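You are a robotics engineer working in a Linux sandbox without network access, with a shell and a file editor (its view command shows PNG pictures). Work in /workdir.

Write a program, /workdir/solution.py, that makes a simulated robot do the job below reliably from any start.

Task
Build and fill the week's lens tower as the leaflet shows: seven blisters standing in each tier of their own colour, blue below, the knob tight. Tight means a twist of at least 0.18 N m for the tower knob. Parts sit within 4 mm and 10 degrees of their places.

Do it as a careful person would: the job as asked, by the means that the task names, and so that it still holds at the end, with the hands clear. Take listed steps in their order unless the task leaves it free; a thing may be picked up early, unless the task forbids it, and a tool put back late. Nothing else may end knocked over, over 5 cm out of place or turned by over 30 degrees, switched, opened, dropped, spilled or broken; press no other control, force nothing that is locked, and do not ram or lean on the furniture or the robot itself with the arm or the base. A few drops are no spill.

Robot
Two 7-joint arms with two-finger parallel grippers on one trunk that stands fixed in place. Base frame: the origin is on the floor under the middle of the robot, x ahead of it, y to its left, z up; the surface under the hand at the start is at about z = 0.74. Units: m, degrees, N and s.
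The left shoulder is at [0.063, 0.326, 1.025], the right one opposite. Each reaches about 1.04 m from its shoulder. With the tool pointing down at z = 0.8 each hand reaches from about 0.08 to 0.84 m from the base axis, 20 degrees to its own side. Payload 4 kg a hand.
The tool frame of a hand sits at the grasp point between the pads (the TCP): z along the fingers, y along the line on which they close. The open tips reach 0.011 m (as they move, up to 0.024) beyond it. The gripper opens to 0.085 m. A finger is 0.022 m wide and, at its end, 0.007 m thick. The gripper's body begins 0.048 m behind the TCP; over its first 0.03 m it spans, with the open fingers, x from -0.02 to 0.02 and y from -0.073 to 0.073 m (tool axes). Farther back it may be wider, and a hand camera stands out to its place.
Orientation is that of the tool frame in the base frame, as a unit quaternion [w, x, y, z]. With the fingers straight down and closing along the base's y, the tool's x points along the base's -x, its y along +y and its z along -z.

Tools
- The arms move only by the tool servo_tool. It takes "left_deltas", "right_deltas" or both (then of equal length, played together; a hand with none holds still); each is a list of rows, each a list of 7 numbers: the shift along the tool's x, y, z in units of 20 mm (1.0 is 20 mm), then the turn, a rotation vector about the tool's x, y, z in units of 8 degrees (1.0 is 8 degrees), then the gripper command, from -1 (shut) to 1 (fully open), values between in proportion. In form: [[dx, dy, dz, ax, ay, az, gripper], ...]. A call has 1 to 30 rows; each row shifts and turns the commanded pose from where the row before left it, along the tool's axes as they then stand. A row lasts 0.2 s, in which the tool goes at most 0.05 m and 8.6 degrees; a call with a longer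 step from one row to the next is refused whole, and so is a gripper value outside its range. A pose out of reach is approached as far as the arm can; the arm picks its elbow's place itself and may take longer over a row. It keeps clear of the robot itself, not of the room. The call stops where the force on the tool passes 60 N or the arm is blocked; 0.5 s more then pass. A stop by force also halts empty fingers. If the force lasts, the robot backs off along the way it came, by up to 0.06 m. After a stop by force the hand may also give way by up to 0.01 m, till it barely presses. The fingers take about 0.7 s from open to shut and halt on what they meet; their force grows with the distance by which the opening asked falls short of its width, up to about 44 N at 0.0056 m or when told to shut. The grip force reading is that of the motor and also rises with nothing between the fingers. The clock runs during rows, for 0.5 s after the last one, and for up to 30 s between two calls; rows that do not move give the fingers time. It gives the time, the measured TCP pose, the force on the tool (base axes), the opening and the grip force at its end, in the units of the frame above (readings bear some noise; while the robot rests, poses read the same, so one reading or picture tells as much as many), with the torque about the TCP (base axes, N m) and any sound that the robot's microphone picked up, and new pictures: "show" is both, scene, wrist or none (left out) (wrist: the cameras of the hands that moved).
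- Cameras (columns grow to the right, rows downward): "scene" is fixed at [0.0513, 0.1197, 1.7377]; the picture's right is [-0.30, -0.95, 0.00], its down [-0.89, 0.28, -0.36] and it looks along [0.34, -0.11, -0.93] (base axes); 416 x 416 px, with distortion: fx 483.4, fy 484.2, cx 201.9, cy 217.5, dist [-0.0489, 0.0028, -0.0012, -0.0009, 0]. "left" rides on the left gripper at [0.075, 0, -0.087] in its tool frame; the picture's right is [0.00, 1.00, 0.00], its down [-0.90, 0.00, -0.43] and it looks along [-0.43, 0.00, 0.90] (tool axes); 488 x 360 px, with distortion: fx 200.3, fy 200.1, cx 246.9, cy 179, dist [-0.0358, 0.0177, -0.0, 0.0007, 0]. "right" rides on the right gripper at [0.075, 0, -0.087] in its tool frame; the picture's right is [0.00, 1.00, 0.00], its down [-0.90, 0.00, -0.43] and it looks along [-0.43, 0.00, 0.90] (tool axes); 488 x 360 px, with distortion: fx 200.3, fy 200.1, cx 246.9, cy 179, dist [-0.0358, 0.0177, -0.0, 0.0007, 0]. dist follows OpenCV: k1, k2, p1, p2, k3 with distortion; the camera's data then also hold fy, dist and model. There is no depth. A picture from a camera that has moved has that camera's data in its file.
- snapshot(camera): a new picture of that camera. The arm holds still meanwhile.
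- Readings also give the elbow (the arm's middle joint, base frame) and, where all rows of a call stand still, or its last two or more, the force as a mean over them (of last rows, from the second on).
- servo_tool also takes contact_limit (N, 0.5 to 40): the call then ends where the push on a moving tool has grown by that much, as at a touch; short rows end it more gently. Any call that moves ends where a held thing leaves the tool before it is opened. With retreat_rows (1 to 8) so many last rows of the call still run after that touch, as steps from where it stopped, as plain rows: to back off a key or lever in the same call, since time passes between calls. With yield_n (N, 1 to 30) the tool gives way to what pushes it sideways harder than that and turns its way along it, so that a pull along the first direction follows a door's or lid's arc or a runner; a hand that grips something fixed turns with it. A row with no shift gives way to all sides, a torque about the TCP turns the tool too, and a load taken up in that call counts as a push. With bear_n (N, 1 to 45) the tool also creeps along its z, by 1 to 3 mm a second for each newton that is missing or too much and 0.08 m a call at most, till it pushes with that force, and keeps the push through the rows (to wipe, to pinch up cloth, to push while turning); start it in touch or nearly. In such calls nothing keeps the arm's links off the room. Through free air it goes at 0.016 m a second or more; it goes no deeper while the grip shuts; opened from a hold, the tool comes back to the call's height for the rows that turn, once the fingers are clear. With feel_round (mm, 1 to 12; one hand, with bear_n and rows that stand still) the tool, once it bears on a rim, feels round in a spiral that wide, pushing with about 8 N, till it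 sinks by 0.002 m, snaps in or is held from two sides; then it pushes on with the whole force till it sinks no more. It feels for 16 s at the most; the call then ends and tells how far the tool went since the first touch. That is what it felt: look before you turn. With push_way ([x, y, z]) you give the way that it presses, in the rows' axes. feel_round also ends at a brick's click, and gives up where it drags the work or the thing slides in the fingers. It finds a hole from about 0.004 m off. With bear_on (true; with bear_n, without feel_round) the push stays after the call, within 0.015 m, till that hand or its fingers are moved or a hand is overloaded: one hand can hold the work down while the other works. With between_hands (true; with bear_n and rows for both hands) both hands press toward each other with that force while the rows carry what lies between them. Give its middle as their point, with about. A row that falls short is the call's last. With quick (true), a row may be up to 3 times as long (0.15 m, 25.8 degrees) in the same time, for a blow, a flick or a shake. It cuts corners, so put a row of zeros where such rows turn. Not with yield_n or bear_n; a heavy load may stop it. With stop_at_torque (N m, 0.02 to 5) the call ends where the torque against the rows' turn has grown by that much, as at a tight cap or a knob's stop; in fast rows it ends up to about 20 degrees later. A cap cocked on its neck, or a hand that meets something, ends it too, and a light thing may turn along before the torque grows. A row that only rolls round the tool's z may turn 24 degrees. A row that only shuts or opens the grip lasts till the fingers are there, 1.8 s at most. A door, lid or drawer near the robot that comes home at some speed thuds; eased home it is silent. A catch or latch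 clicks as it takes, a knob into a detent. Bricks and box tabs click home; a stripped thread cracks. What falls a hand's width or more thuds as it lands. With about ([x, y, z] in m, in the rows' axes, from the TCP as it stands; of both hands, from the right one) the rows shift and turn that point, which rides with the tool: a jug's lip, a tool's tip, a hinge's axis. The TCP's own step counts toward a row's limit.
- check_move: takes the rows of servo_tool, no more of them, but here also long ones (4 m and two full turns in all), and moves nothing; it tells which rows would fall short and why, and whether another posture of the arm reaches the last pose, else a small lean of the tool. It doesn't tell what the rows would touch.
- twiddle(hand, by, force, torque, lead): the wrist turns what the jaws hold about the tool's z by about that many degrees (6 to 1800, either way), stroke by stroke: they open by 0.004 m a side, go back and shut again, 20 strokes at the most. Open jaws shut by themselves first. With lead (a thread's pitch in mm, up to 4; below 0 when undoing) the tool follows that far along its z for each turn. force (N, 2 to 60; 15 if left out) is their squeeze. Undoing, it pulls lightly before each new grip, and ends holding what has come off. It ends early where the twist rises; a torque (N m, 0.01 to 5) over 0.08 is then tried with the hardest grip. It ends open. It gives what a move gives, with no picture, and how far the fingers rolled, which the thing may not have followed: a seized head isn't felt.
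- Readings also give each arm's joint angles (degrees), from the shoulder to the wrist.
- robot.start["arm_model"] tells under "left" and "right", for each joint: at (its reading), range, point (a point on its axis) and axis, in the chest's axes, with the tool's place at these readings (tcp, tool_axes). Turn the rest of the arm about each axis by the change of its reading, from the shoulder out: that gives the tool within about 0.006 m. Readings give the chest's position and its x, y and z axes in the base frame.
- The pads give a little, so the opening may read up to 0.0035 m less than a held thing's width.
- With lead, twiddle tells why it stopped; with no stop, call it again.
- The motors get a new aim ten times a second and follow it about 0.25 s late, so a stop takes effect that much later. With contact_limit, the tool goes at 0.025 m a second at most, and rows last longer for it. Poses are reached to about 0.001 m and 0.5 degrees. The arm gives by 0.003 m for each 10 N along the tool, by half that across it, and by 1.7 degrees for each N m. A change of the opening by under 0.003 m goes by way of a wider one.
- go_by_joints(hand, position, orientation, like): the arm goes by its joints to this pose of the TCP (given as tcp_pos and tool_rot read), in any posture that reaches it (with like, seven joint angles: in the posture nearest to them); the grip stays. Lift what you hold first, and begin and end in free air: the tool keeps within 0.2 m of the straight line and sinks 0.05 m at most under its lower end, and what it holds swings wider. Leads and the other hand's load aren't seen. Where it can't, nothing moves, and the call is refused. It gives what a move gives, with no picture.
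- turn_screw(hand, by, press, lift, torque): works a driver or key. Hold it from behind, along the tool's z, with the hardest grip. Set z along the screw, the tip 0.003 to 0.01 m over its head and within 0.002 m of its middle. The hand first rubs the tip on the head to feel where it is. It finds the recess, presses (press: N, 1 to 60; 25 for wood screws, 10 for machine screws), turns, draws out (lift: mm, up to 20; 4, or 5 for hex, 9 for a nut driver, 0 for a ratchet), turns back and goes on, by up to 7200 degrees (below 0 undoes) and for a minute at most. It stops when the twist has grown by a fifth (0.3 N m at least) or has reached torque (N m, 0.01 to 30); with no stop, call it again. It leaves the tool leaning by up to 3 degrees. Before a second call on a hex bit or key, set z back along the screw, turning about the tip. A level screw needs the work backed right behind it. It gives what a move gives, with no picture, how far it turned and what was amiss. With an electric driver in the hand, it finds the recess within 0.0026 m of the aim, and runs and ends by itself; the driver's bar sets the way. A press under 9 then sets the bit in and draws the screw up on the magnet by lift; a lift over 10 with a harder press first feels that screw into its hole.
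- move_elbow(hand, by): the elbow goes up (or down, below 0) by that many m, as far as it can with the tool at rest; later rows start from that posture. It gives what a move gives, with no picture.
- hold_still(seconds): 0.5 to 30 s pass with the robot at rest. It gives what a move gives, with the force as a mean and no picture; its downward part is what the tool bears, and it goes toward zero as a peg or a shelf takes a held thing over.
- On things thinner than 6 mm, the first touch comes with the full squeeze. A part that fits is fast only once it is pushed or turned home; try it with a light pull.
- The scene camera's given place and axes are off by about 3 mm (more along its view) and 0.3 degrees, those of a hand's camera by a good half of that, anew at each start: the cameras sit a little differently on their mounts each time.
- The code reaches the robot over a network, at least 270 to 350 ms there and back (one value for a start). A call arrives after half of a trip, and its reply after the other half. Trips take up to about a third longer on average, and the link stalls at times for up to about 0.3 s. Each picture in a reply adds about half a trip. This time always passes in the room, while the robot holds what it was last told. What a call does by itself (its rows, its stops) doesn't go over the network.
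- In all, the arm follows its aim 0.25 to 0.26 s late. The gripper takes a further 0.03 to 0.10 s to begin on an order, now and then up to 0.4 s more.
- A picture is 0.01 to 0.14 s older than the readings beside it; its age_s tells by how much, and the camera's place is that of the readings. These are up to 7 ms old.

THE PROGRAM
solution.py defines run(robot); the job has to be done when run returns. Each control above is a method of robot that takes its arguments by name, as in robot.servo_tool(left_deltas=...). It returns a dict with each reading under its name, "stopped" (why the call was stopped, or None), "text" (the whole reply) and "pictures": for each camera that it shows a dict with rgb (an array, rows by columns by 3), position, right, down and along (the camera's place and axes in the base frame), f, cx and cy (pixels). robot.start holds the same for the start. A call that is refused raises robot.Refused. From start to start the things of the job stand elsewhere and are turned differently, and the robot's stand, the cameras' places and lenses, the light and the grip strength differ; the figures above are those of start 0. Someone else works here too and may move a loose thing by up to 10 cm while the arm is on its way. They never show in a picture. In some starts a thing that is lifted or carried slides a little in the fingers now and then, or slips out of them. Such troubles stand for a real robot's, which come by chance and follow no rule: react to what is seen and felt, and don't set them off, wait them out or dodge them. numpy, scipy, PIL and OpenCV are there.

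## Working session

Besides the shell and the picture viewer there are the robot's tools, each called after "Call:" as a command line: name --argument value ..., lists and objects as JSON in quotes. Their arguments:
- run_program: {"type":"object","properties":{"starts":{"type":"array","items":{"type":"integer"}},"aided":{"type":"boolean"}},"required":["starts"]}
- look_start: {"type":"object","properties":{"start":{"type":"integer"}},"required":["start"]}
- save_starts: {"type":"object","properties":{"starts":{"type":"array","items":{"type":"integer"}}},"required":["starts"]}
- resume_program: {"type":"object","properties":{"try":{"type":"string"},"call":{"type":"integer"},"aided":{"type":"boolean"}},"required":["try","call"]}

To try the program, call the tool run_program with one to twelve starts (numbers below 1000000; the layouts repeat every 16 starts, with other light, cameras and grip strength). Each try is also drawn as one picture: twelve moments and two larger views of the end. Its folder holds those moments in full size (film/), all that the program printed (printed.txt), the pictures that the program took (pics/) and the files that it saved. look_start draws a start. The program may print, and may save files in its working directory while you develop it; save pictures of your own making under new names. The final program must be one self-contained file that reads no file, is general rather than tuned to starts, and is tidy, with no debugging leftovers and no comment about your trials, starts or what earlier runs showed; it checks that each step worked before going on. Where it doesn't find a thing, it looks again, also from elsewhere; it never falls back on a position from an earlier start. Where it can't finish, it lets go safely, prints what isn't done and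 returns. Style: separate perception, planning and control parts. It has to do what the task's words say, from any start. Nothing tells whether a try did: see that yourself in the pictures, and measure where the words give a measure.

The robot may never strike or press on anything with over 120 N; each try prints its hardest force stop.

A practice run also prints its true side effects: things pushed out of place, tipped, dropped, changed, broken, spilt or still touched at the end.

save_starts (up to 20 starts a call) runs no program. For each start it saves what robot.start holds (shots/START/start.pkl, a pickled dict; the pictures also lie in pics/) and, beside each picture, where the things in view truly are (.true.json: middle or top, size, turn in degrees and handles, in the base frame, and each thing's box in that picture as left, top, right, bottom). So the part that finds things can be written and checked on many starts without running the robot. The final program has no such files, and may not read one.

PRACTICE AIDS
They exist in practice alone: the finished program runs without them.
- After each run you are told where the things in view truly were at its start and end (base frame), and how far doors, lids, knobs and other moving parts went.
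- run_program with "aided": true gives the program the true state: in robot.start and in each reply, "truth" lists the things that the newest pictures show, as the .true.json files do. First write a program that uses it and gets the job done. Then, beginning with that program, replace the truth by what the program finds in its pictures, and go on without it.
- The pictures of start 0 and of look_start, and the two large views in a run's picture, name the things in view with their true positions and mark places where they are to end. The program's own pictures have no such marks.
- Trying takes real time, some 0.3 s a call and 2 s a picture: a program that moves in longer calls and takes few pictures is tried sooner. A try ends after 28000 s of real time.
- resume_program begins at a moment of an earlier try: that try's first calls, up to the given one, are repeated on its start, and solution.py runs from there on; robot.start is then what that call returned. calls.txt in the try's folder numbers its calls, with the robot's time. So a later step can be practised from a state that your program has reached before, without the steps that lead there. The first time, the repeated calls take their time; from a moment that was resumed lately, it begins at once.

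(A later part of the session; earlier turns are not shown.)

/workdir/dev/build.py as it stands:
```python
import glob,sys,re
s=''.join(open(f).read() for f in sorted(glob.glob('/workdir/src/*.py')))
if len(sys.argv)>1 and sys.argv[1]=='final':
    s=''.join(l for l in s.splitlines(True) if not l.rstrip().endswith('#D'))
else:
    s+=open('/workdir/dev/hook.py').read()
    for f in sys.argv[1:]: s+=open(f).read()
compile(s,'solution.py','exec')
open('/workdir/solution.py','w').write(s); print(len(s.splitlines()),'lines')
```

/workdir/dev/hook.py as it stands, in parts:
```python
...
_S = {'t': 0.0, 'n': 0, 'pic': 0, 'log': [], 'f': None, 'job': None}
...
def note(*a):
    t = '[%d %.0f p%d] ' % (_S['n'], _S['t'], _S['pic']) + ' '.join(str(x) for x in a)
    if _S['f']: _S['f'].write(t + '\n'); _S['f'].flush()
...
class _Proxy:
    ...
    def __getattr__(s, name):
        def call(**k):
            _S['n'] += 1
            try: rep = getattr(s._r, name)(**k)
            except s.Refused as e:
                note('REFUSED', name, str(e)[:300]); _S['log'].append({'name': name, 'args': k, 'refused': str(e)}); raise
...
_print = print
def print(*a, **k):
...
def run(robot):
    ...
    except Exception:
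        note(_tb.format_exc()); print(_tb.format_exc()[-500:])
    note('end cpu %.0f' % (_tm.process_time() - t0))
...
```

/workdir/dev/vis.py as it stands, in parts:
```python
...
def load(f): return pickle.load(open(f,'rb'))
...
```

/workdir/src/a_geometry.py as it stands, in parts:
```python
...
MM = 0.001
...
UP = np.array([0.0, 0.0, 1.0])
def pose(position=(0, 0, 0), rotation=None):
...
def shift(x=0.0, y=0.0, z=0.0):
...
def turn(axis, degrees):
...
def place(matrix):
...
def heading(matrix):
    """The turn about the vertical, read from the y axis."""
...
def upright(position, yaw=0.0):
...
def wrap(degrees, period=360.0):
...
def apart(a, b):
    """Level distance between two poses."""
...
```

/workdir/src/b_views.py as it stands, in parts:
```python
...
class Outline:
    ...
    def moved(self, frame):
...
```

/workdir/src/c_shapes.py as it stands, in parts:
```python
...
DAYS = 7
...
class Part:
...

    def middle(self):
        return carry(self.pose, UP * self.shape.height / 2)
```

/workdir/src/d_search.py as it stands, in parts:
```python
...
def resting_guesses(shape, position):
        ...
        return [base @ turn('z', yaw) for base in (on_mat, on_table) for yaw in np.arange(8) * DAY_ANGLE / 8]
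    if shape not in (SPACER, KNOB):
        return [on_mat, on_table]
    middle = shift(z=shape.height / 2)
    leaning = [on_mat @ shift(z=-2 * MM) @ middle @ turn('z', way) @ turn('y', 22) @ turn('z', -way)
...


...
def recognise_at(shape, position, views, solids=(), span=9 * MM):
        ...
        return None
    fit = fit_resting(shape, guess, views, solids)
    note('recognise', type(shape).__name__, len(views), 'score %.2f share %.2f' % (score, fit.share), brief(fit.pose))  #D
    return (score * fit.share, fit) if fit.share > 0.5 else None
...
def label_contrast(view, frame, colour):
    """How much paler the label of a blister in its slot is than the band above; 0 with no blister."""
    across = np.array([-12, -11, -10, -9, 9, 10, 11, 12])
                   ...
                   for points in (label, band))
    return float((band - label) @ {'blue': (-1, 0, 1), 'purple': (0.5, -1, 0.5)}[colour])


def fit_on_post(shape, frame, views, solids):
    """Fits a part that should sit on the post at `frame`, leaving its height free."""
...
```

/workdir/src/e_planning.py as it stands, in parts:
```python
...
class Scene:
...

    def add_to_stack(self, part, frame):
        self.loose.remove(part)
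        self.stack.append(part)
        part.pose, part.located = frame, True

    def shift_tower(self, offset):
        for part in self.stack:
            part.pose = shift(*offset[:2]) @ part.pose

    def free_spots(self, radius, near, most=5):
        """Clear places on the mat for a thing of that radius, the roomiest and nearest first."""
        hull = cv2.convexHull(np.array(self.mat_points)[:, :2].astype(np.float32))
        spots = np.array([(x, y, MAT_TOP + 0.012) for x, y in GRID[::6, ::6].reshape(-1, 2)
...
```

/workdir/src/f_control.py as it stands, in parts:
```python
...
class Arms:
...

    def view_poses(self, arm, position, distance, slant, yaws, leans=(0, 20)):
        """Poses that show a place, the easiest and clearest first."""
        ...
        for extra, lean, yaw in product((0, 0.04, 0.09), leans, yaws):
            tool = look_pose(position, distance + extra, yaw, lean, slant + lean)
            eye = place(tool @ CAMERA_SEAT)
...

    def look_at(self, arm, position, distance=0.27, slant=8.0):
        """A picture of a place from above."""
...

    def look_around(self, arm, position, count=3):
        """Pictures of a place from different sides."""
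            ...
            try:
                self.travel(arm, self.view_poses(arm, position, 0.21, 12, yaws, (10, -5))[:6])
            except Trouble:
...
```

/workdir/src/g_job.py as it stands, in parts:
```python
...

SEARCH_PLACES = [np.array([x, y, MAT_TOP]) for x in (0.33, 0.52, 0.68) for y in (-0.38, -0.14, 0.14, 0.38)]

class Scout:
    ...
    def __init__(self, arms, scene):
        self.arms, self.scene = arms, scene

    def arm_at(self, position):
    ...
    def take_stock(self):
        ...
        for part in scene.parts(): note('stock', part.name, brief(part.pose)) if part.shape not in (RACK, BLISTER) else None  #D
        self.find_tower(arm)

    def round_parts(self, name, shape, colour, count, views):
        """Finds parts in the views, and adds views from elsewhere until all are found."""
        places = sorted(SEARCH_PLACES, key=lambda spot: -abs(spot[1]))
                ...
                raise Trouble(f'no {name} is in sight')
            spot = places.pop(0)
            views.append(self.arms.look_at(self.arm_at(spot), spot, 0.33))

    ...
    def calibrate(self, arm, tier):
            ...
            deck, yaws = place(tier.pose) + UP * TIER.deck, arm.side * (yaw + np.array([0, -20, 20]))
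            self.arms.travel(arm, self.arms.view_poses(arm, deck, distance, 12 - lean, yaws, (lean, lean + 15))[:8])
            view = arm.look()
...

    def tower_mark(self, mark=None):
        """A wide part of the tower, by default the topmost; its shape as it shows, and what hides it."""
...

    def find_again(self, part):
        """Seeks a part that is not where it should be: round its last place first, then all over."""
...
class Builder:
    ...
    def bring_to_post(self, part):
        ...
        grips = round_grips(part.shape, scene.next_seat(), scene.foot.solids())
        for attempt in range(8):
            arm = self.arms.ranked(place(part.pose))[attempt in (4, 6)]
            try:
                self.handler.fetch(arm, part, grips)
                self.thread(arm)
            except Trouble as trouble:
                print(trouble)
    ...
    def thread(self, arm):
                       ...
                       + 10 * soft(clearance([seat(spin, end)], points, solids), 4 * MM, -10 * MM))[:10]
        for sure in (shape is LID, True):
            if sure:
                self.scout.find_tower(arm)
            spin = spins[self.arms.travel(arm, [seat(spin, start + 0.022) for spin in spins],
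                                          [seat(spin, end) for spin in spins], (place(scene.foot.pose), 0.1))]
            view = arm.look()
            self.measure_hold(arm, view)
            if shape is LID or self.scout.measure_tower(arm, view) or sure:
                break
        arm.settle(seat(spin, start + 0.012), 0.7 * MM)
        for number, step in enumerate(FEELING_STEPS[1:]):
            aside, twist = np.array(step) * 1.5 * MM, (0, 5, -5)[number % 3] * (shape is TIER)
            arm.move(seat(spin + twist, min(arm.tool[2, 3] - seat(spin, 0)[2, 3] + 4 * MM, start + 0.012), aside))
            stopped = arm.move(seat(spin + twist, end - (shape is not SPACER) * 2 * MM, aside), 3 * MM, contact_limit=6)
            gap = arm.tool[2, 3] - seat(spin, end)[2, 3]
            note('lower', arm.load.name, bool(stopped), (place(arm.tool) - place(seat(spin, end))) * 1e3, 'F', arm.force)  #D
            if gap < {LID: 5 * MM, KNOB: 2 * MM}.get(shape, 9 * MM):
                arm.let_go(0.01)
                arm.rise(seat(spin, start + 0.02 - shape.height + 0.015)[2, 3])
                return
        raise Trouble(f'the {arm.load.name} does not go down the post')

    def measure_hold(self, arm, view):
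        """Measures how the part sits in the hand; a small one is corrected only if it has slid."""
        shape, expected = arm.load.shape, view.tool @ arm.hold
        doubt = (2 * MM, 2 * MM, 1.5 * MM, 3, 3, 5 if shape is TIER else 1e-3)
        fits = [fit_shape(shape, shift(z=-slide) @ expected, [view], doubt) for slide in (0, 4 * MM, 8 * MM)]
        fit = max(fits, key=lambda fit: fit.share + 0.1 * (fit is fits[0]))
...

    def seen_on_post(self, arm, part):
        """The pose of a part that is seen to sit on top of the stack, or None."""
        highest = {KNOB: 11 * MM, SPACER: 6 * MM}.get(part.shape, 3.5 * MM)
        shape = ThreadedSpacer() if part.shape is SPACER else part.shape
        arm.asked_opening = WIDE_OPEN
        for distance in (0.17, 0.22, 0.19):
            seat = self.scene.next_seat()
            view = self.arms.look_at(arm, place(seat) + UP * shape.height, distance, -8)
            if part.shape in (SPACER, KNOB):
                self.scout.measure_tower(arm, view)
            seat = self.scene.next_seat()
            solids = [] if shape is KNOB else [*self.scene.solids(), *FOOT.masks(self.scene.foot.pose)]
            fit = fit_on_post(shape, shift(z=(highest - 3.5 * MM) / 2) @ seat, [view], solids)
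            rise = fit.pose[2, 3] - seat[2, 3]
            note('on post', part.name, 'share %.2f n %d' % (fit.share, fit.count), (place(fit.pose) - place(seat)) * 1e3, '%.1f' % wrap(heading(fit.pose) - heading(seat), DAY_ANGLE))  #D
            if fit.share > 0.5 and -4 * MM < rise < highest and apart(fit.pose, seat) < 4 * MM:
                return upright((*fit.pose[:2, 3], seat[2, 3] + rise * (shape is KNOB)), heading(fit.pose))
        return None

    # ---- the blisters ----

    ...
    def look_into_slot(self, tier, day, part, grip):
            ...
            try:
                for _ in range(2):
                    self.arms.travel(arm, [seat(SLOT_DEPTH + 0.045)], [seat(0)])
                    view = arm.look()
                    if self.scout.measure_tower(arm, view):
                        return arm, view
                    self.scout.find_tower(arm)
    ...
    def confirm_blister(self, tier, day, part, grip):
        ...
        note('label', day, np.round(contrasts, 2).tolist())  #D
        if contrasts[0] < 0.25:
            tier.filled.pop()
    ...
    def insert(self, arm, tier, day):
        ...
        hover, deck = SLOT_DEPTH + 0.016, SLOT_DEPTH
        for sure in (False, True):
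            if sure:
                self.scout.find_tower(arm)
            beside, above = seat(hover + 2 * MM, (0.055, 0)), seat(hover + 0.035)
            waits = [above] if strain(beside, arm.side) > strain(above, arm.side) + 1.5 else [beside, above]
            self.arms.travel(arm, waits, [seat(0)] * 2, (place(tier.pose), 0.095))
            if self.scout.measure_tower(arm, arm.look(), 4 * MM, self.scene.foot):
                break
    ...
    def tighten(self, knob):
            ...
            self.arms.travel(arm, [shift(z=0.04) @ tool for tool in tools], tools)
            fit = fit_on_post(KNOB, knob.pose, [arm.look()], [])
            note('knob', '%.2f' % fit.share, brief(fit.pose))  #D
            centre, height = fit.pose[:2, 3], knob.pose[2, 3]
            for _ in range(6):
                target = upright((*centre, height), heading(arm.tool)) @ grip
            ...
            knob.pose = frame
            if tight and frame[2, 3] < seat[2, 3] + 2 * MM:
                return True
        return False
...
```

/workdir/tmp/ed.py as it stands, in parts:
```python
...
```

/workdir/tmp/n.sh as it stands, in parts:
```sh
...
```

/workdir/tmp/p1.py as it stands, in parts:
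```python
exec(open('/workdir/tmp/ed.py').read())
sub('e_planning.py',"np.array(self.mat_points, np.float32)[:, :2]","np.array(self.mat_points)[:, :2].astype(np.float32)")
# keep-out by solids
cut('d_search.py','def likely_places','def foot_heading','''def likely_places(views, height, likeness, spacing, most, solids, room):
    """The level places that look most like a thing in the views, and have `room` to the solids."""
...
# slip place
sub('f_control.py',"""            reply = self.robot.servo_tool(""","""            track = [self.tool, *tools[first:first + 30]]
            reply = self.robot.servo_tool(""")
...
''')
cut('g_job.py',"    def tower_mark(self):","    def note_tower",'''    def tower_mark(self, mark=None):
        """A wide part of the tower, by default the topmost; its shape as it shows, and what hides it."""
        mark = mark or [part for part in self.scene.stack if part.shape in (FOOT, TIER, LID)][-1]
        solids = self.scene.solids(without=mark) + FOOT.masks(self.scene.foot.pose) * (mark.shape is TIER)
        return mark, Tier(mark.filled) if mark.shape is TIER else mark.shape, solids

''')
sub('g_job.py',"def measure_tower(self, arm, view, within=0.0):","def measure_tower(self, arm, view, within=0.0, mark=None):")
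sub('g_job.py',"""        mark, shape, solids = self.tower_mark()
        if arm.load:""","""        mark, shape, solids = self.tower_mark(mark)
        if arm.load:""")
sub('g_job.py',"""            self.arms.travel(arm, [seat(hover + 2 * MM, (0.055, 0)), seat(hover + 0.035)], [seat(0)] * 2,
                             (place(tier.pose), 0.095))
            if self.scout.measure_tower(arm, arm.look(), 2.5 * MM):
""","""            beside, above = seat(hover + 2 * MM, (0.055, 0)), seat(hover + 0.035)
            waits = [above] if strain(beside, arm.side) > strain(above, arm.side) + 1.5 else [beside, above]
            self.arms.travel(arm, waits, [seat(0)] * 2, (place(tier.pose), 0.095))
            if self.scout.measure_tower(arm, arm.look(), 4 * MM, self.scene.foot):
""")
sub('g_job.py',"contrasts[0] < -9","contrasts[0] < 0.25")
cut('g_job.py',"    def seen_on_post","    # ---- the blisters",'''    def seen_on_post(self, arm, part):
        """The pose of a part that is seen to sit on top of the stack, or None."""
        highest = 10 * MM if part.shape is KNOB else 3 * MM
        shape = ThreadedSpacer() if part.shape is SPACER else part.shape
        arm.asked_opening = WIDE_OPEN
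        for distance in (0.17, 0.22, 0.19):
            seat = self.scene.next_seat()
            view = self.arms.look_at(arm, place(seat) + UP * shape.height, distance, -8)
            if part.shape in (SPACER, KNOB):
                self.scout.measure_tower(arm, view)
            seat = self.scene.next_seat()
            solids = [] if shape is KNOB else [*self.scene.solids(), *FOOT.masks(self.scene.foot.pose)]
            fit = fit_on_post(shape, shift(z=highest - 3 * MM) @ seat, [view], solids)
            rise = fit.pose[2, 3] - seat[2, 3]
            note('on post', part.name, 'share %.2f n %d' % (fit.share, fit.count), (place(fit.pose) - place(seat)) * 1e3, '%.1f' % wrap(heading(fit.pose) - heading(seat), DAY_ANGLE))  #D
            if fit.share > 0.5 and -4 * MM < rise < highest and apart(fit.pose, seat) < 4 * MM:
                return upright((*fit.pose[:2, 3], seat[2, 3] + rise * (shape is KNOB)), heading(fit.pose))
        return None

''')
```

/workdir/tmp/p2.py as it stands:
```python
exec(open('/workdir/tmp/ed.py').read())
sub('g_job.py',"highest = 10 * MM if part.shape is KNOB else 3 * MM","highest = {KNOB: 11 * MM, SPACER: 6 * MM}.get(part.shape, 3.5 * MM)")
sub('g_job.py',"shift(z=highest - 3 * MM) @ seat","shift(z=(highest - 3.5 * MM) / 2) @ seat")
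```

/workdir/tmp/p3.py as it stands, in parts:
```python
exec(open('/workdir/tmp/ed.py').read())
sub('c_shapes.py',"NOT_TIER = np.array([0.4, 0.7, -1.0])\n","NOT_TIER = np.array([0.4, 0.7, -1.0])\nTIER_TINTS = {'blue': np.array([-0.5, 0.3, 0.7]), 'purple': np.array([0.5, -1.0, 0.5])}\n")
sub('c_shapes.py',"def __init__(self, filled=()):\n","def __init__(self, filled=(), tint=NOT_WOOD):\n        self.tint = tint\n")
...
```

```bash
cd /workdir; cat > tmp/p4.py <<'E'
exec(open('/workdir/tmp/ed.py').read())
cut('e_planning.py',"    def add_to_stack","    def free_spots",'''    def add_to_stack(self, part, frame):
        self.loose.remove(part)
        self.stack.append(part)
        part.pose, part.located = frame, True
        self.move_tower(frame)

    def move_tower(self, frame):
        """Puts the axis of every part of the stack through that pose."""
        for part in self.stack:
            part.pose = pose((*frame[:2, 3], part.pose[2, 3]), part.pose[:3, :3])

''')
sub('d_search.py',"""    if shape not in (SPACER, KNOB):
        return [on_mat, on_table]
""","""    if shape not in (SPACER, KNOB):
        return [on_mat] if shape is FOOT else [on_mat, on_table]
""")
sub('d_search.py',"    fit = fit_resting(shape, guess, views, solids)\n    note","    fit = (fit_level if shape is FOOT else fit_resting)(shape, guess, views, solids)\n    note")
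cut('d_search.py',"def fit_on_post",None,'''def fit_on_post(shape, frame, view, solids):
    """Fits a part that should sit on the post at `frame`, leaving its height free."""
    if shape.radius < 0.03:
        return fit_shape(shape, frame, [view], (0.4 * MM, 0.4 * MM, 4 * MM, 1e-3, 1e-3, 1e-3), solids, (6, 4, 2, 1.5))
    yaws, spin = (np.arange(-24, 25, 4), 5) if isinstance(shape, Tier) else ([0], 1e-3)
    guess = search_shape(shape, [frame @ turn('z', yaw) for yaw in yaws], [view], 8 * MM, solids=solids)[0][1]
    return fit_shape(shape, guess, [view], (2 * MM, 2 * MM, 2 * MM, 1e-3, 1e-3, spin), solids)
''')
sub('f_control.py',"yaws, leans=(0, 20)):","yaws, leans):")
sub('f_control.py',"lean, slant + lean)","lean, slant)")
cut('f_control.py',"    def look_at","    def look_around",'''    def look_at(self, arm, position, distance=0.27, slant=8.0, leans=(0, 15)):
        """A picture of a place, from `slant` plus one of the leans off the vertical."""
        self.travel(arm, self.view_poses(arm, position, distance, slant, range(0, 360, 30), leans)[:8])
        return arm.look()

''')
sub('f_control.py',"0.21, 12, yaws, (10, -5))","0.21, 14, yaws, (15, 0))")
sub('g_job.py',"distance, 12 - lean, yaws","distance, 12, yaws")
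sub('g_job.py',"        self.find_tower(arm)\n\n    def round_parts","\n    def round_parts")
sub('g_job.py',"self.arms, self.scene = arms, scene\n","self.arms, self.scene, self.searches = arms, scene, 0\n")
sub('g_job.py',"SEARCH_PLACES = [","MOST_SEARCHES = 45\nSEARCH_PLACES = [")
cut('g_job.py',"    def tower_mark","    def find_again",'''    def tower_mark(self):
        """The topmost wide part of the tower."""
        return [part for part in self.scene.stack if part.shape in (FOOT, TIER, LID)][-1]

    def note_tower(self, mark, frame):
        self.scene.move_tower(frame)
        mark.pose = upright(place(mark.pose), heading(frame))

    def fit_tower(self, arm, view, mark, span=6 * MM):
        """Fits a wide part of the tower within `span` of where it was."""
        solids = self.scene.solids(without=mark) + FOOT.masks(self.scene.foot.pose) * (mark.shape is TIER)
        if arm.load:
            solids += arm.load.shape.solids(view.tool @ arm.hold)
        shape, open_slots = mark.appearance(), mark.shape is TIER and len(mark.filled) < DAYS
        yaws = [0] if not open_slots else (0, -3, 3) if span < 0.01 else range(-24, 25, 6)
        guess = search_shape(shape, [mark.pose @ turn('z', yaw) for yaw in yaws], [view], span, 1.5 * MM, solids)[0][1]
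        doubt = (4 * MM, 4 * MM, 1e-5, 1e-3, 1e-3, 2 if open_slots else 1e-3)
        fit = fit_shape(shape, guess, [view], doubt, solids, (4, 2, 1.5))
        note('tower', mark.name, 'share %.2f n %d' % (fit.share, fit.count), 'moved', (place(fit.pose) - place(mark.pose))[:2] * 1e3, '%.1f' % wrap(heading(fit.pose) - heading(mark.pose)), 'load' * bool(arm.load))  #D
        return fit

    def measure_tower(self, arm, view):
        """Measures the tower near where it was, and tells whether the view shows it there."""
        mark = self.tower_mark()
        fit = self.fit_tower(arm, view, mark)
        if fit.share < 0.62 or fit.count < 30:
            return False
        self.note_tower(mark, fit.pose)
        return True

    def tower_moved(self, arm, view):
        """Whether a view past the part in the hand shows that the foot has left its place."""
        fit = self.fit_tower(arm, view, self.scene.foot)
        return fit.count > 12 and (fit.share < 0.5 or apart(fit.pose, self.scene.foot.pose) > 4.5 * MM)

    def find_tower(self, arm):
        """Looks down on the tower, and follows it if it was moved."""
        mark, foot = self.tower_mark(), self.scene.foot
        for extra in (0, 0.06, 0.13):
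            view = self.arms.look_at(arm, mark.middle(), 3.8 * mark.shape.radius + extra, 3)
            earlier = mark.pose
            if not self.measure_tower(arm, view):
                self.note_tower(mark, self.fit_tower(arm, view, mark, 0.11).pose)
                if not self.measure_tower(arm, view):
                    self.note_tower(mark, earlier)
                    continue
            if mark is foot:
                foot.pose = foot.pose @ turn('z', foot_heading([view], foot.pose))
            elif apart(mark.pose, earlier) > 0.01:
                foot.pose = foot.pose @ turn('z', heading(mark.pose) - heading(earlier))
            return
        raise Trouble('the tower is out of sight')

''')
sub('g_job.py',"""            spot = places.pop(0)
            on_tower""","""            spot, self.searches = places.pop(0), self.searches + 1
            if self.searches > MOST_SEARCHES:
                break
            on_tower""")
sub('c_shapes.py',"    def middle(self):",'''    def appearance(self):
        """Its shape as it shows when it is part of the tower."""
        if self.shape is TIER:
            return Tier(self.filled, TIER_TINTS[self.colour])
        return ThreadedSpacer() if self.shape is SPACER else self.shape

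    def middle(self):''')
sub('g_job.py',"""            try:
                self.handler.fetch(arm, part, grips)
                self.thread(arm)""","""            try:
                if part.located and part.resting:
                    self.scout.find_tower(self.arms.make_way_for(arm))
                self.handler.fetch(arm, part, grips)
                self.thread(arm)""")
sub('g_job.py',"""        for attempt in range(8):
            arm = self.arms.ranked(place(part.pose))[attempt in (4, 6)]""","""        for attempt in range(6):
            arm = self.arms.ranked(place(part.pose))[attempt == 4]""")
cut('g_job.py',"        for sure in (shape is LID, True):","    def measure_hold",'''        spin = spins[self.arms.travel(arm, [seat(spin, start + 0.022) for spin in spins],
                                      [seat(spin, end) for spin in spins], (place(scene.foot.pose), 0.1))]
        view = arm.look()
        self.measure_hold(arm, view)
        if self.scout.tower_moved(arm, view):
            raise Trouble('the tower is not where it was')
        arm.settle(seat(spin, start + 0.012), 0.7 * MM)
        aside, twist, taper = np.zeros(2), 0, start - (FOOT.stud_top - FOOT.post_top) - 3 * MM
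        for number, step in enumerate(FEELING_STEPS[2:] * 2):
            arm.move(seat(spin + twist, end - (shape is not SPACER) * 2 * MM, aside), 3 * MM, contact_limit=6)
            offset = place(arm.tool) - place(seat(spin + twist, 0))
            note('lower', arm.load.name, offset * 1e3, 'F', arm.force, twist)  #D
            if offset[2] < end + {LID: 5 * MM, KNOB: 2 * MM}.get(shape, 7 * MM):
                arm.let_go(0.01)
                arm.rise(seat(spin, start + 0.035 - shape.height)[2, 3])
                return
            # On the post, the hand goes on from where the post pushes it; on its top, it feels round.
            aside = offset[:2] + arm.force[:2] * 0.3 * MM if offset[2] < taper else np.array(step) * 2 * MM
            twist = (0, 0, 4, -4)[number % 4] * (shape is TIER and offset[2] > taper - 0.012)
            arm.rise(arm.tool[2, 3] + 3 * MM * (offset[2] >= taper))
            arm.move(seat(spin + twist, offset[2] + 3 * MM, aside))
        raise Trouble(f'the {arm.load.name} does not go down the post')

''')
cut('g_job.py',"    def seen_on_post","    # ---- the blisters",'''    def seen_on_post(self, arm, part):
        """The pose of a part that is seen, aslant, to sit on top of the stack; or None."""
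        scene, shape = self.scene, part.appearance()
        highest = {KNOB: 11 * MM, SPACER: 6 * MM}.get(part.shape, 4 * MM)
        arm.asked_opening = WIDE_OPEN
        for distance, lean in ((0.17, 20), (0.22, 28), (0.19, 10)):
            view = self.arms.look_at(arm, place(scene.next_seat()) + UP * shape.height, distance, 12, (lean, lean + 10))
            if shape.radius < 0.03:
                self.scout.measure_tower(arm, view)
            seat = scene.next_seat()
            solids = [] if shape is KNOB else [*scene.solids(), *FOOT.masks(scene.foot.pose)]
            fit = fit_on_post(shape, shift(z=(highest - 4 * MM) / 2) @ seat, view, solids)
            rise = fit.pose[2, 3] - seat[2, 3]
            note('on post', part.name, 'share %.2f n %d' % (fit.share, fit.count), (place(fit.pose) - place(seat)) * 1e3, '%.1f' % wrap(heading(fit.pose) - heading(seat), DAY_ANGLE))  #D
            if fit.share > 0.5 and -5 * MM < rise < highest:
                return upright((*fit.pose[:2, 3], seat[2, 3] + rise * (shape is KNOB)), heading(fit.pose))
        return None

''')
sub('g_job.py',"""                for _ in range(2):
                    self.arms.travel(arm, [seat(SLOT_DEPTH + 0.045)], [seat(0)])
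                    view = arm.look()
                    if self.scout.measure_tower(arm, view):
""","""                for sure in (False, True):
                    self.arms.travel(arm, [seat(SLOT_DEPTH + 0.045)], [seat(0)])
                    view = arm.look()
                    if self.scout.measure_tower(arm, view) or sure:
""")
sub('g_job.py',"if self.scout.measure_tower(arm, arm.look(), 4 * MM, self.scene.foot):","if sure or not self.scout.tower_moved(arm, arm.look()):")
sub('g_job.py',"fit_on_post(KNOB, knob.pose, [arm.look()], [])","fit_on_post(KNOB, knob.pose, arm.look(), [])")
sub('g_job.py',"seat[2, 3] + 2 * MM:\n                return True","seat[2, 3] + 3.5 * MM:\n                return True")
sub('g_job.py',"""            centre, height = fit.pose[:2, 3], knob.pose[2, 3]
""","""            centre, height, tight = fit.pose[:2, 3], knob.pose[2, 3], False
""")
s=open('/workdir/dev/hook.py').read()
s=s.replace("t = '[%d %.0f p%d] ' % (_S['n'], _S['t'], _S['pic'])","t = '[%d %.0f p%d w%.0f] ' % (_S['n'], _S['t'], _S['pic'], (_tm.time() - _T0) / 60)")
s=s.replace("_S = {","_T0 = _tm.time(); _CAP = [1100, 2700]\n_S = {")
s=s.replace("            _S['n'] += 1\n","            _S['n'] += 1\n            if _S['n'] > _CAP[0] or _tm.time() - _T0 > _CAP[1]: raise RuntimeError('dev cap')\n")
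s=s.replace("print(_tb.format_exc()[-500:])","_print(_tb.format_exc()[-200:])")
open('/workdir/dev/hook.py','w').write(s)
E
python tmp/p4.py; python dev/build.py; tmp/n.sh 022_start11 "insert\|label\|pressed" | cut -c1-90 | tail -18;  tmp/n.sh 022_start8 . 170 | awk -F'[ []' '$2>=357 && $2<=470' | grep -v "check\|no way\|TRUE\|tower" | head -50
```

```text
2239 lines
[233 419 p45] label 5 [1.02, -0.35]
[251 446 p47] insert 6 False [ 0.3  0.2 -0. ] F [ 0.8 -0.1  1.8]
[258 461 p48] label 6 [1.04, 0.04]
[334 604 p61] insert 0 False [-0.5 -0.3  0.8] F [ 0.1  0.3 -0.3]
[339 609 p62] label 0 [0.59, -0.07]
[352 638 p64] insert 1 False [-0.2  0.1 -0.3] F [-0.2  0.3  0.3]
[357 643 p65] label 1 [0.58, -0.09]
[374 668 p67] insert 2 True [ 0.4 -0.6 14.4] F [-0.6  1.   0.6]
[381 678 p67] insert 2 False [-0.1  0.5  0.1] F [-0.4  2.1  0.2]
[386 683 p68] label 2 [0.54, -0.23]
[407 712 p70] insert 3 False [-0.2 -1.  -0.3] F [0.3 0.1 0.4]
[413 726 p71] label 3 [0.53, -0.13]
[426 746 p73] insert 4 False [ 0.  -0.4  1.1] F [-0.4 -0.2  0.8]
[431 751 p74] label 4 [0.49, -0.14]
[446 776 p76] insert 5 False [-0.6 -0.7  0.2] F [ 0.3 -0.4 -0.4]
[451 781 p77] label 5 [0.55, -0.15]
[468 810 p79] insert 6 False [0.3 0.1 0.4] F [0.9 0.1 0. ]
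[473 816 p80] label 6 [0.47, -0.0]
[358 606 p62] servo_tool stopped stopped in row 13 (right hand): the held thing left the tool; the commanded pose is now the measured one [0.3582, 0.4579, 1.0609] [0.5556
[358 606 p62] PRINT the purple blister slipped out of the right hand
[371 626 p66] fallen? 0.65 share 0.80 (524.9 -81.6 749.2 y123.2 t1.8) (524.4 -81.8 749.1 y123.3 t0.4)
[371 626 p66] standing? 0.90 (524.4 -81.7 748.0 y123.4 t0.0)
[371 626 p66] find again purple blister [522.  -81.5 763. ] 3 ('(524.4 -81.7 748.0 y123.4 t0.0)', True)
[374 634 p67] refit blister share 0.80 [0.2 0.  0. ] (524.5 -81.7 748.0 y122.6 t0.0)
[374 634 p67] grip purple blister right rank 0 w 2 lean 0 (526.9 -80.1 802.8 y-57.4 t180.0)
[378 640 p67] closed 2.3 [-0.1  0.3 -0.4] [-0.9 -0.3  0.2]
[386 656 p68] insert 1 False [-0.8 -0.5  1.1] F [-0.2 -0.2  0.4]
[391 661 p69] label 1 [0.5, -0.09]
[395 671 p70] refit blister share 1.00 [0.3 0.3 0. ] (476.5 -168.2 752.0 y-179.8 t0.0)
[395 671 p70] grip purple blister right rank 0 w 2 lean 0 (476.5 -165.4 806.8 y0.2 t180.0)
[398 676 p70] closed 2.4 [ 1.3  0.1 -0.5] [-0.2 -0.3  0.2]
[406 694 p71] insert 2 False [0.1 0.9 0.9] F [ 0.4 -0.5 -0.6]
[411 700 p72] label 2 [0.5, -0.11]
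[415 711 p73] refit blister share 0.93 [0.2 0.4 0. ] (395.9 -89.9 752.0 y178.0 t0.0)
[415 711 p73] grip purple blister right rank 0 w 2 lean 0 (396.0 -87.1 806.8 y-2.0 t180.0)
[420 718 p73] closed 2.2 [ 0.3 -1.7  0. ] [0.7 0.3 0.7]
[421 720 p73] servo_tool stopped stopped in row 6 (right hand): the held thing left the tool; the commanded pose is now the measured one [0.3581, 0.4576, 1.061] [0.396, -
[421 720 p73] PRINT the purple blister slipped out of the right hand
[435 746 p77] fallen? 0.47 share 0.57 (395.3 -90.2 751.5 y-179.4 t0.1) (395.8 -91.3 751.9 y179.9 t1.7)
[435 746 p77] standing? 0.95 (395.5 -90.3 752.0 y-179.8 t0.0)
[435 746 p77] find again purple blister [396.1 -90.4 763. ] 3 ('(395.5 -90.3 752.0 y-179.8 t0.0)', True)
[438 755 p78] refit blister share 0.93 [0.1 0.5 0. ] (395.5 -89.8 752.0 y179.0 t0.0)
[438 755 p78] grip purple blister right rank 0 w 2 lean 0 (395.6 -87.0 806.8 y-1.0 t180.0)
[441 759 p78] closed 2.2 [ 0.4  0.2 -0.3] [-0.   0.8  1.2]
[449 779 p79] insert 3 False [ 0.8 -0.3  0.9] F [ 0.  -0.1 -0.6]
[455 793 p80] label 3 [0.49, -0.04]
[458 796 p81] refit blister share 0.95 [-0.9  0.3  0. ] (396.1 -141.9 752.0 y179.7 t0.0)
[458 796 p81] grip purple blister right rank 0 w 2 lean 0 (396.1 -139.1 806.8 y-0.3 t180.0)
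[462 802 p81] closed 2.6 [ 0.4 -0.3 -0.6] [-0.4 -0.2  0.2]
```

```bash
cd /workdir; cat > tmp/p5.py <<'E'
exec(open('/workdir/tmp/ed.py').read())
sub('d_search.py',"'purple': (0.5, -1, 0.5)}[colour]","'purple': (0.9, -1.8, 0.9)}[colour]")
sub('d_search.py','than the band above; 0 with no blister.','than the band above: 1, or 0 with none.')
sub('g_job.py',"contrasts[0] < 0.25","contrasts[0] < 0.45")
E
python tmp/p5.py; python dev/build.py
```

```text
2239 lines
```

Call:
run_program --starts '[0,4,8,9]' --aided true

```text
start 0: the program ran to its end; ended at 1317 s after 651 calls; force stops 0; side effects: none; picture: runs/023_start0/film.png
truly, at the start (base frame, m): tower foot middle [0.471, 0.05, 0.829], turned -90.0 degrees; blue tier middle [0.494, 0.257, 0.765], turned -38.0 degrees; spacer ring middle [0.247, 0.346, 0.761], turned 165.0 degrees; blue lens blister middle [0.376, 0.165, 0.775], turned 0.0 degrees; blue lens blister middle [0.376, 0.217, 0.775], turned 0.0 degrees; blue lens blister middle [0.376, 0.269, 0.775], turned 0.0 degrees; blue lens blister middle [0.376, 0.321, 0.775], turned 0.0 degrees; blue lens blister middle [0.296, 0.191, 0.775], turned 0.0 degrees; blue lens blister middle [0.296, 0.243, 0.775], turned 0.0 degrees; blue lens blister middle [0.296, 0.295, 0.775], turned 0.0 degrees; purple tier middle [0.496, -0.118, 0.765], turned -90.0 degrees; spacer ring middle [0.314, -0.308, 0.753], turned -132.0 degrees; purple lens blister middle [0.376, -0.065, 0.775], turned -180.0 degrees; purple lens blister middle [0.376, -0.117, 0.775], turned -180.0 degrees; purple lens blister middle [0.376, -0.169, 0.775], turned -180.0 degrees; purple lens blister middle [0.376, -0.221, 0.775], turned -180.0 degrees
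truly, at the end (base frame, m): tower foot middle [0.471, 0.05, 0.829], turned -90.0 degrees; blue tier middle [0.471, 0.05, 0.781], turned -37.0 degrees; blue lens blister middle [0.445, 0.081, 0.791], turned 130.0 degrees; purple tier middle [0.471, 0.05, 0.841], turned -89.0 degrees; purple lens blister middle [0.431, 0.05, 0.851], turned -179.0 degrees; purple lens blister middle [0.446, 0.081, 0.851], turned 129.0 degrees; dust cover middle [0.471, 0.05, 0.892], turned -86.0 degrees; tower knob middle [0.471, 0.05, 0.91], turned -6.0 degrees; folded grey t-shirt middle [0.449, 0.548, 0.769], turned -89.0 degrees; folded grey t-shirt middle [0.456, 0.551, 0.749], turned -91.0 degrees
The tower is built and filled, and the knob is tight.

start 4: the program ran to its end; ended at 1299 s after 631 calls; force stops 0; side effects: none; picture: runs/023_start4/film.png
truly, at the start (base frame, m): tower foot middle [0.471, 0.05, 0.829], turned -90.0 degrees; blue tier middle [0.496, 0.218, 0.765], turned -90.0 degrees; spacer ring middle [0.557, 0.332, 0.761], turned -113.0 degrees; blue lens blister middle [0.376, 0.165, 0.775], turned 0.0 degrees; blue lens blister middle [0.376, 0.217, 0.775], turned 0.0 degrees; blue lens blister middle [0.376, 0.269, 0.775], turned 0.0 degrees; blue lens blister middle [0.376, 0.321, 0.775], turned 0.0 degrees; blue lens blister middle [0.296, 0.191, 0.775], turned 0.0 degrees; blue lens blister middle [0.296, 0.243, 0.775], turned 0.0 degrees; blue lens blister middle [0.296, 0.295, 0.775], turned 0.0 degrees; purple tier middle [0.496, -0.118, 0.765], turned -90.0 degrees; spacer ring middle [0.276, -0.282, 0.757], turned -147.0 degrees; purple lens blister middle [0.376, -0.065, 0.775], turned -180.0 degrees;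 purple lens blister middle [0.376, -0.117, 0.775], turned -180.0 degrees; purple lens blister middle [0.376, -0.169, 0.775], turned -180.0 degrees; purple lens blister middle [0.376, -0.221, 0.775], turned -180.0 degrees
truly, at the end (base frame, m): tower foot middle [0.471, 0.05, 0.829], turned -90.0 degrees; blue tier middle [0.47, 0.05, 0.781], turned -91.0 degrees; purple tier middle [0.47, 0.05, 0.841], turned -90.0 degrees; purple lens blister middle [0.43, 0.05, 0.851], turned -180.0 degrees; dust cover middle [0.47, 0.05, 0.892], turned 88.0 degrees; tower knob middle [0.471, 0.05, 0.91], turned -37.0 degrees; folded grey t-shirt middle [0.449, 0.548, 0.769], turned -89.0 degrees; folded grey t-shirt middle [0.456, 0.551, 0.749], turned -91.0 degrees
The tower is built and filled, and the knob is tight.

start 8: the program ran to its end; ended at 1244 s after 611 calls; force stops 0; side effects: none; picture: runs/023_start8/film.png
truly, at the start (base frame, m): tower foot middle [0.571, 0.05, 0.829], turned -90.0 degrees; blue tier middle [0.596, 0.218, 0.765], turned -90.0 degrees; spacer ring middle [0.683, 0.317, 0.757], turned 13.0 degrees; blue lens blister middle [0.476, 0.165, 0.775], turned 0.0 degrees; blue lens blister middle [0.476, 0.217, 0.775], turned 0.0 degrees; blue lens blister middle [0.476, 0.269, 0.775], turned 0.0 degrees; blue lens blister middle [0.476, 0.321, 0.775], turned 0.0 degrees; blue lens blister middle [0.396, 0.191, 0.775], turned 0.0 degrees; blue lens blister middle [0.396, 0.243, 0.775], turned 0.0 degrees; blue lens blister middle [0.396, 0.295, 0.775], turned 0.0 degrees; purple tier middle [0.596, -0.118, 0.765], turned -90.0 degrees; spacer ring middle [0.384, -0.243, 0.761], turned -178.0 degrees;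 purple lens blister middle [0.476, -0.065, 0.775], turned -180.0 degrees; purple lens blister middle [0.476, -0.117, 0.775], turned -180.0 degrees; purple lens blister middle [0.476, -0.169, 0.775], turned -180.0 degrees; purple lens blister middle [0.476, -0.221, 0.775], turned -180.0 degrees
truly, at the end (base frame, m): tower foot middle [0.571, 0.05, 0.829], turned -90.0 degrees; blue tier middle [0.571, 0.05, 0.781], turned -91.0 degrees; purple tier middle [0.571, 0.05, 0.841], turned -90.0 degrees; purple lens blister middle [0.547, 0.019, 0.851], turned -128.0 degrees; dust cover middle [0.571, 0.05, 0.892], turned -85.0 degrees; tower knob middle [0.571, 0.05, 0.91], turned -26.0 degrees; folded grey t-shirt middle [0.549, 0.548, 0.769], turned -89.0 degrees; folded grey t-shirt middle [0.556, 0.551, 0.749], turned -91.0 degrees
the purple blister slipped out of the right hand
The tower is built and filled, and the knob is tight.

start 9: the program ran to its end; ended at 354 s after 196 calls; force stops 0; side effects: week blue3 is still touched; picture: runs/023_start9/film.png
truly, at the start (base frame, m): tower foot middle [0.456, -0.038, 0.829], turned 2.0 degrees; blue tier middle [0.496, 0.118, 0.765], turned -90.0 degrees; spacer ring middle [0.579, 0.23, 0.759], turned 125.0 degrees; blue lens blister middle [0.376, 0.065, 0.775], turned 0.0 degrees; blue lens blister middle [0.376, 0.117, 0.775], turned 0.0 degrees; blue lens blister middle [0.376, 0.169, 0.775], turned 0.0 degrees; blue lens blister middle [0.376, 0.221, 0.775], turned 0.0 degrees; blue lens blister middle [0.296, 0.091, 0.775], turned 0.0 degrees; blue lens blister middle [0.296, 0.143, 0.775], turned 0.0 degrees; blue lens blister middle [0.296, 0.195, 0.775],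 turned 0.0 degrees; purple tier middle [0.496, -0.218, 0.765], turned -90.0 degrees; spacer ring middle [0.403, -0.426, 0.753], turned -75.0 degrees; purple lens blister middle [0.376, -0.165, 0.775], turned -180.0 degrees; purple lens blister middle [0.376, -0.217, 0.775], turned -180.0 degrees; purple lens blister middle [0.376, -0.269, 0.775], turned -180.0 degrees; purple lens blister middle [0.376, -0.321, 0.775], turned -180.0 degrees
truly, at the end (base frame, m): tower foot middle [0.456, -0.038, 0.829], turned 2.0 degrees; blue tier middle [0.456, -0.038, 0.781], turned -101.0 degrees; spacer ring middle [0.579, 0.23, 0.759], turned 125.0 degrees; blue lens blister middle [0.495, -0.028, 0.791], turned 15.0 degrees; blue lens blister middle [0.402, 0.119, 0.885], turned 7.0 degrees; blue lens blister middle [0.296, 0.091, 0.775], turned 0.0 degrees; blue lens blister middle [0.296, 0.143, 0.775], turned 0.0 degrees; blue lens blister middle [0.296, 0.195, 0.775], turned 0.0 degrees; purple tier middle [0.496, -0.218, 0.765], turned -90.0 degrees; spacer ring middle [0.403, -0.426, 0.753], turned -75.0 degrees; purple lens blister middle [0.376, -0.165, 0.775], turned -180.0 degrees; purple lens blister middle [0.376, -0.217, 0.775], turned -180.0 degrees; purple lens blister middle [0.376, -0.269, 0.775], turned -180.0 degrees; purple lens blister middle [0.376, -0.321, 0.775], turned -180.0 degrees; purple lens blister middle [0.296, -0.191, 0.775], turned -180.0 degrees; purple lens blister middle [0.296, -0.243, 0.775], turned -180.0 degrees
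the blue blister slipped out of the left hand
the left arm finds no way
Stopped: the left arm finds no way. Not done: the blue blisters, the first spacer, the purple tier, the purple blisters, the second spacer, the lid, the knob.
the left arm finds no way
```

```bash
cd /workdir; for s in 0 4 8 9; do tail -1 runs/023_start$s/notes.txt; done
```

```text
[651 1317 p102 w40] end cpu 107
[631 1299 p107 w40] end cpu 113
[611 1244 p101 w38] end cpu 106
[196 354 p43 w8] end cpu 67
```

View /workdir/runs/023_start0/film.png

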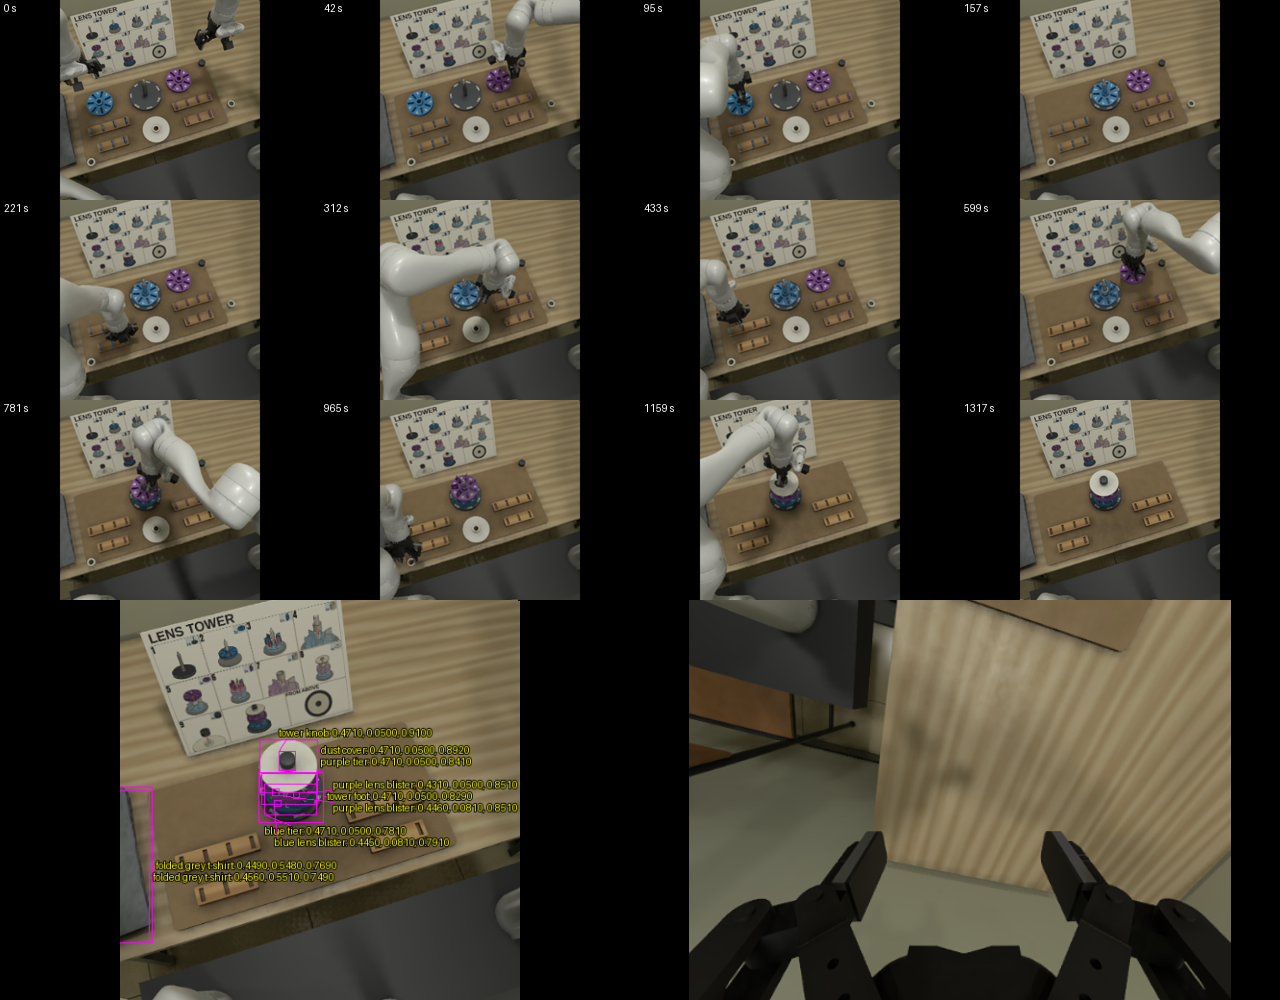

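```bash
cd /workdir; tmp/n.sh 023_start9 . 230 | awk -F'[ []' '$2>=135' | head -40; tmp/n.sh 023_start0 "lower\|on post\|twist \|knob" 130; ls runs/023_start0
```

```text
[136 239 p32 w5] tower blue tier share 0.81 n 145 moved [ 0.2 -0.3] -1.3 
[136 239 p32 w5] label 1 [0.88, 0.01]
[139 246 p33 w5] refit blister share 0.92 [-0.2 -0.2  0. ] (375.1 169.5 752.0 y0.7 t0.0)
[139 246 p33 w5] grip blue blister left rank 0 w 2 lean 8 (377.0 166.8 808.1 y-179.3 t172.0)
[143 251 p33 w5] closed 2.5 [ 0.6 -0.5 -0.9] [-0.2  0.1 -0.4]
[147 257 p34 w6]    TRUE hold blue blister [ 0.2  0.3 -0.1] z 802 {'yaw': -88.0, 'tilt': 1}
[147 257 p34 w6] tower foot share 1.00 n 35 moved [-0.2  0. ] 0.0 load
[152 266 p34 w6] insert 2 False [-0.1 -0.9  1. ] F [-0.1  0.6  0.3]
[157 272 p35 w6] tower blue tier share 0.93 n 131 moved [-0.2 -0.4] -0.8 
[157 272 p35 w6] label 2 [0.88, -0.0]
[160 279 p36 w6] refit blister share 0.98 [ 0.2 -0.7  0. ] (375.3 221.2 752.0 y0.3 t0.0)
[160 279 p36 w6] grip blue blister left rank 0 w 2 lean 8 (377.2 218.4 808.1 y-179.7 t172.0)
[163 284 p36 w6] closed 2.3 [-0.6  0.2 -0.2] [-0.3 -0.1 -0.7]
[166 290 p36 w6] servo_tool stopped stopped in row 14 (left hand): the held thing left the tool; the commanded pose is now the measured one [0.365, -0.0064, 0.8589] [0.3586, -0.4598, 1.0609]
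[166 290 p36 w6] PRINT the blue blister slipped out of the left hand
[170 295 p37 w6] tower blue tier share 0.92 n 128 moved [0.2 0.1] 0.2 
[179 309 p40 w7] fallen? 0.71 share 0.60 (407.2 97.1 761.5 y94.8 t89.1) (407.0 96.7 762.0 y96.3 t89.9)
[179 309 p40 w7] find again blue blister [379.6  59.3 763. ] 3 ('(407.0 96.7 762.0 y96.3 t89.9)', False)
[188 324 p43 w7] fallen? 0.75 share 0.75 (407.0 96.3 761.1 y95.3 t87.4) (406.5 96.4 762.4 y98.4 t90.7)
[188 324 p43 w7] find again blue blister [404.4 119.6 763. ] 3 ('(406.5 96.4 762.4 y98.4 t90.7)', False)
[190 333 p43 w7] grip blue blister left rank 2.5 w 46 lean 90 (416.6 121.1 774.7 y7.8 t133.3)
[193 339 p43 w7] closed 46.2 [2.3 0.3 2.3] [ 0.6 -0.8  1.7]
[194 341 p43 w8] PRINT the left arm finds no way
[195 348 p43 w8] PRINT Stopped: the left arm finds no way. Not done: the blue blisters, the first spacer, the purple tier, the purple blisters, the second spacer, the lid, the knob.
[196 354 p43 w8] PRINT the left arm finds no way
[196 354 p43 w8] end cpu 67
[44 79 p12 w2] stock knob (552.8 -259.4 748.0 y-0.0 t0.0)
[70 143 p16 w3] lower blue tier [-0.2  0.3 -0.8] F [ 3.5 -1.9  0.6] 0
[75 149 p17 w3] on post blue tier share 0.98 n 205 [-0.4 -0.1 -1.5] 0.4
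[301 542 p51 w13] lower spacer [-0.8 -0.1  3.1] F [0.6 1.2 0. ] 0
[306 548 p52 w13] on post spacer share 1.00 n 43 [-0.4 -0.1  1.9] 0.0
[346 618 p61 w16] lower purple tier [0.1 0.8 0.2] F [-0.3 -0.5  0.6] 0
[351 623 p62 w16] on post purple tier share 1.00 n 204 [ 0.3  0.5 -0.7] 0.2
[560 988 p89 w27] lower spacer [ 0.8 -0.2  5.2] F [-1.1  3.3  0.6] 0
[565 993 p90 w28] on post spacer share 1.00 n 44 [0.2 0.4 1.3] 0.0
[588 1034 p94 w29] lower lid [-0.8  0.6  1.4] F [0.  0.2 1.2] 0
[593 1039 p95 w29] on post lid share 0.99 n 90 [-1.1  0.9  1.5] 0.0
[602 1053 p98 w30] grip knob right rank 0 w 32 lean 0 (552.9 -259.4 777.0 y-60.0 t180.0)
[613 1071 p99 w30] hold knob [0.8 0.7 0.1] [ 0.1 -0.1  0.8] [ 0.7  1.4 -0. ]
[618 1078 p99 w30] lower knob [0.5 0.7 6.9] F [0.3 1.9 1.2] 0
[623 1083 p100 w31] on post knob share 0.78 n 58 [0.4 0.  7.5] -0.0
[628 1092 p101 w31] knob 0.77 (470.0 50.1 906.8 y-24.9 t0.0)
[632 1159 p101 w34] twist 720.0 False (470.1 49.4 931.8 y60.4 t179.0)
[638 1225 p101 w36] twist 720.0 False (470.4 49.0 932.2 y60.3 t178.9)
[640 1287 p101 w39] twist 720.0 False (470.3 48.7 927.8 y60.1 t179.6)
[643 1301 p101 w40] twiddle stopped the twist at the wrist rose to the torque asked for [0.4713, 0.0507, 0.9275] [0.3593, -0.4608,
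[643 1301 p101 w40] twist 2.0 True (470.8 49.7 928.2 y44.9 t179.5)
[649 1312 p102 w40] on post knob share 0.80 n 55 [ 0.2 -1.2 -0.7] -0.0
[651 1317 p102 w40] PRINT The tower is built and filled, and the knob is tight.
calls.txt
film
film.png
log.pkl
notes.txt
pics
printed.txt
solution.py
```

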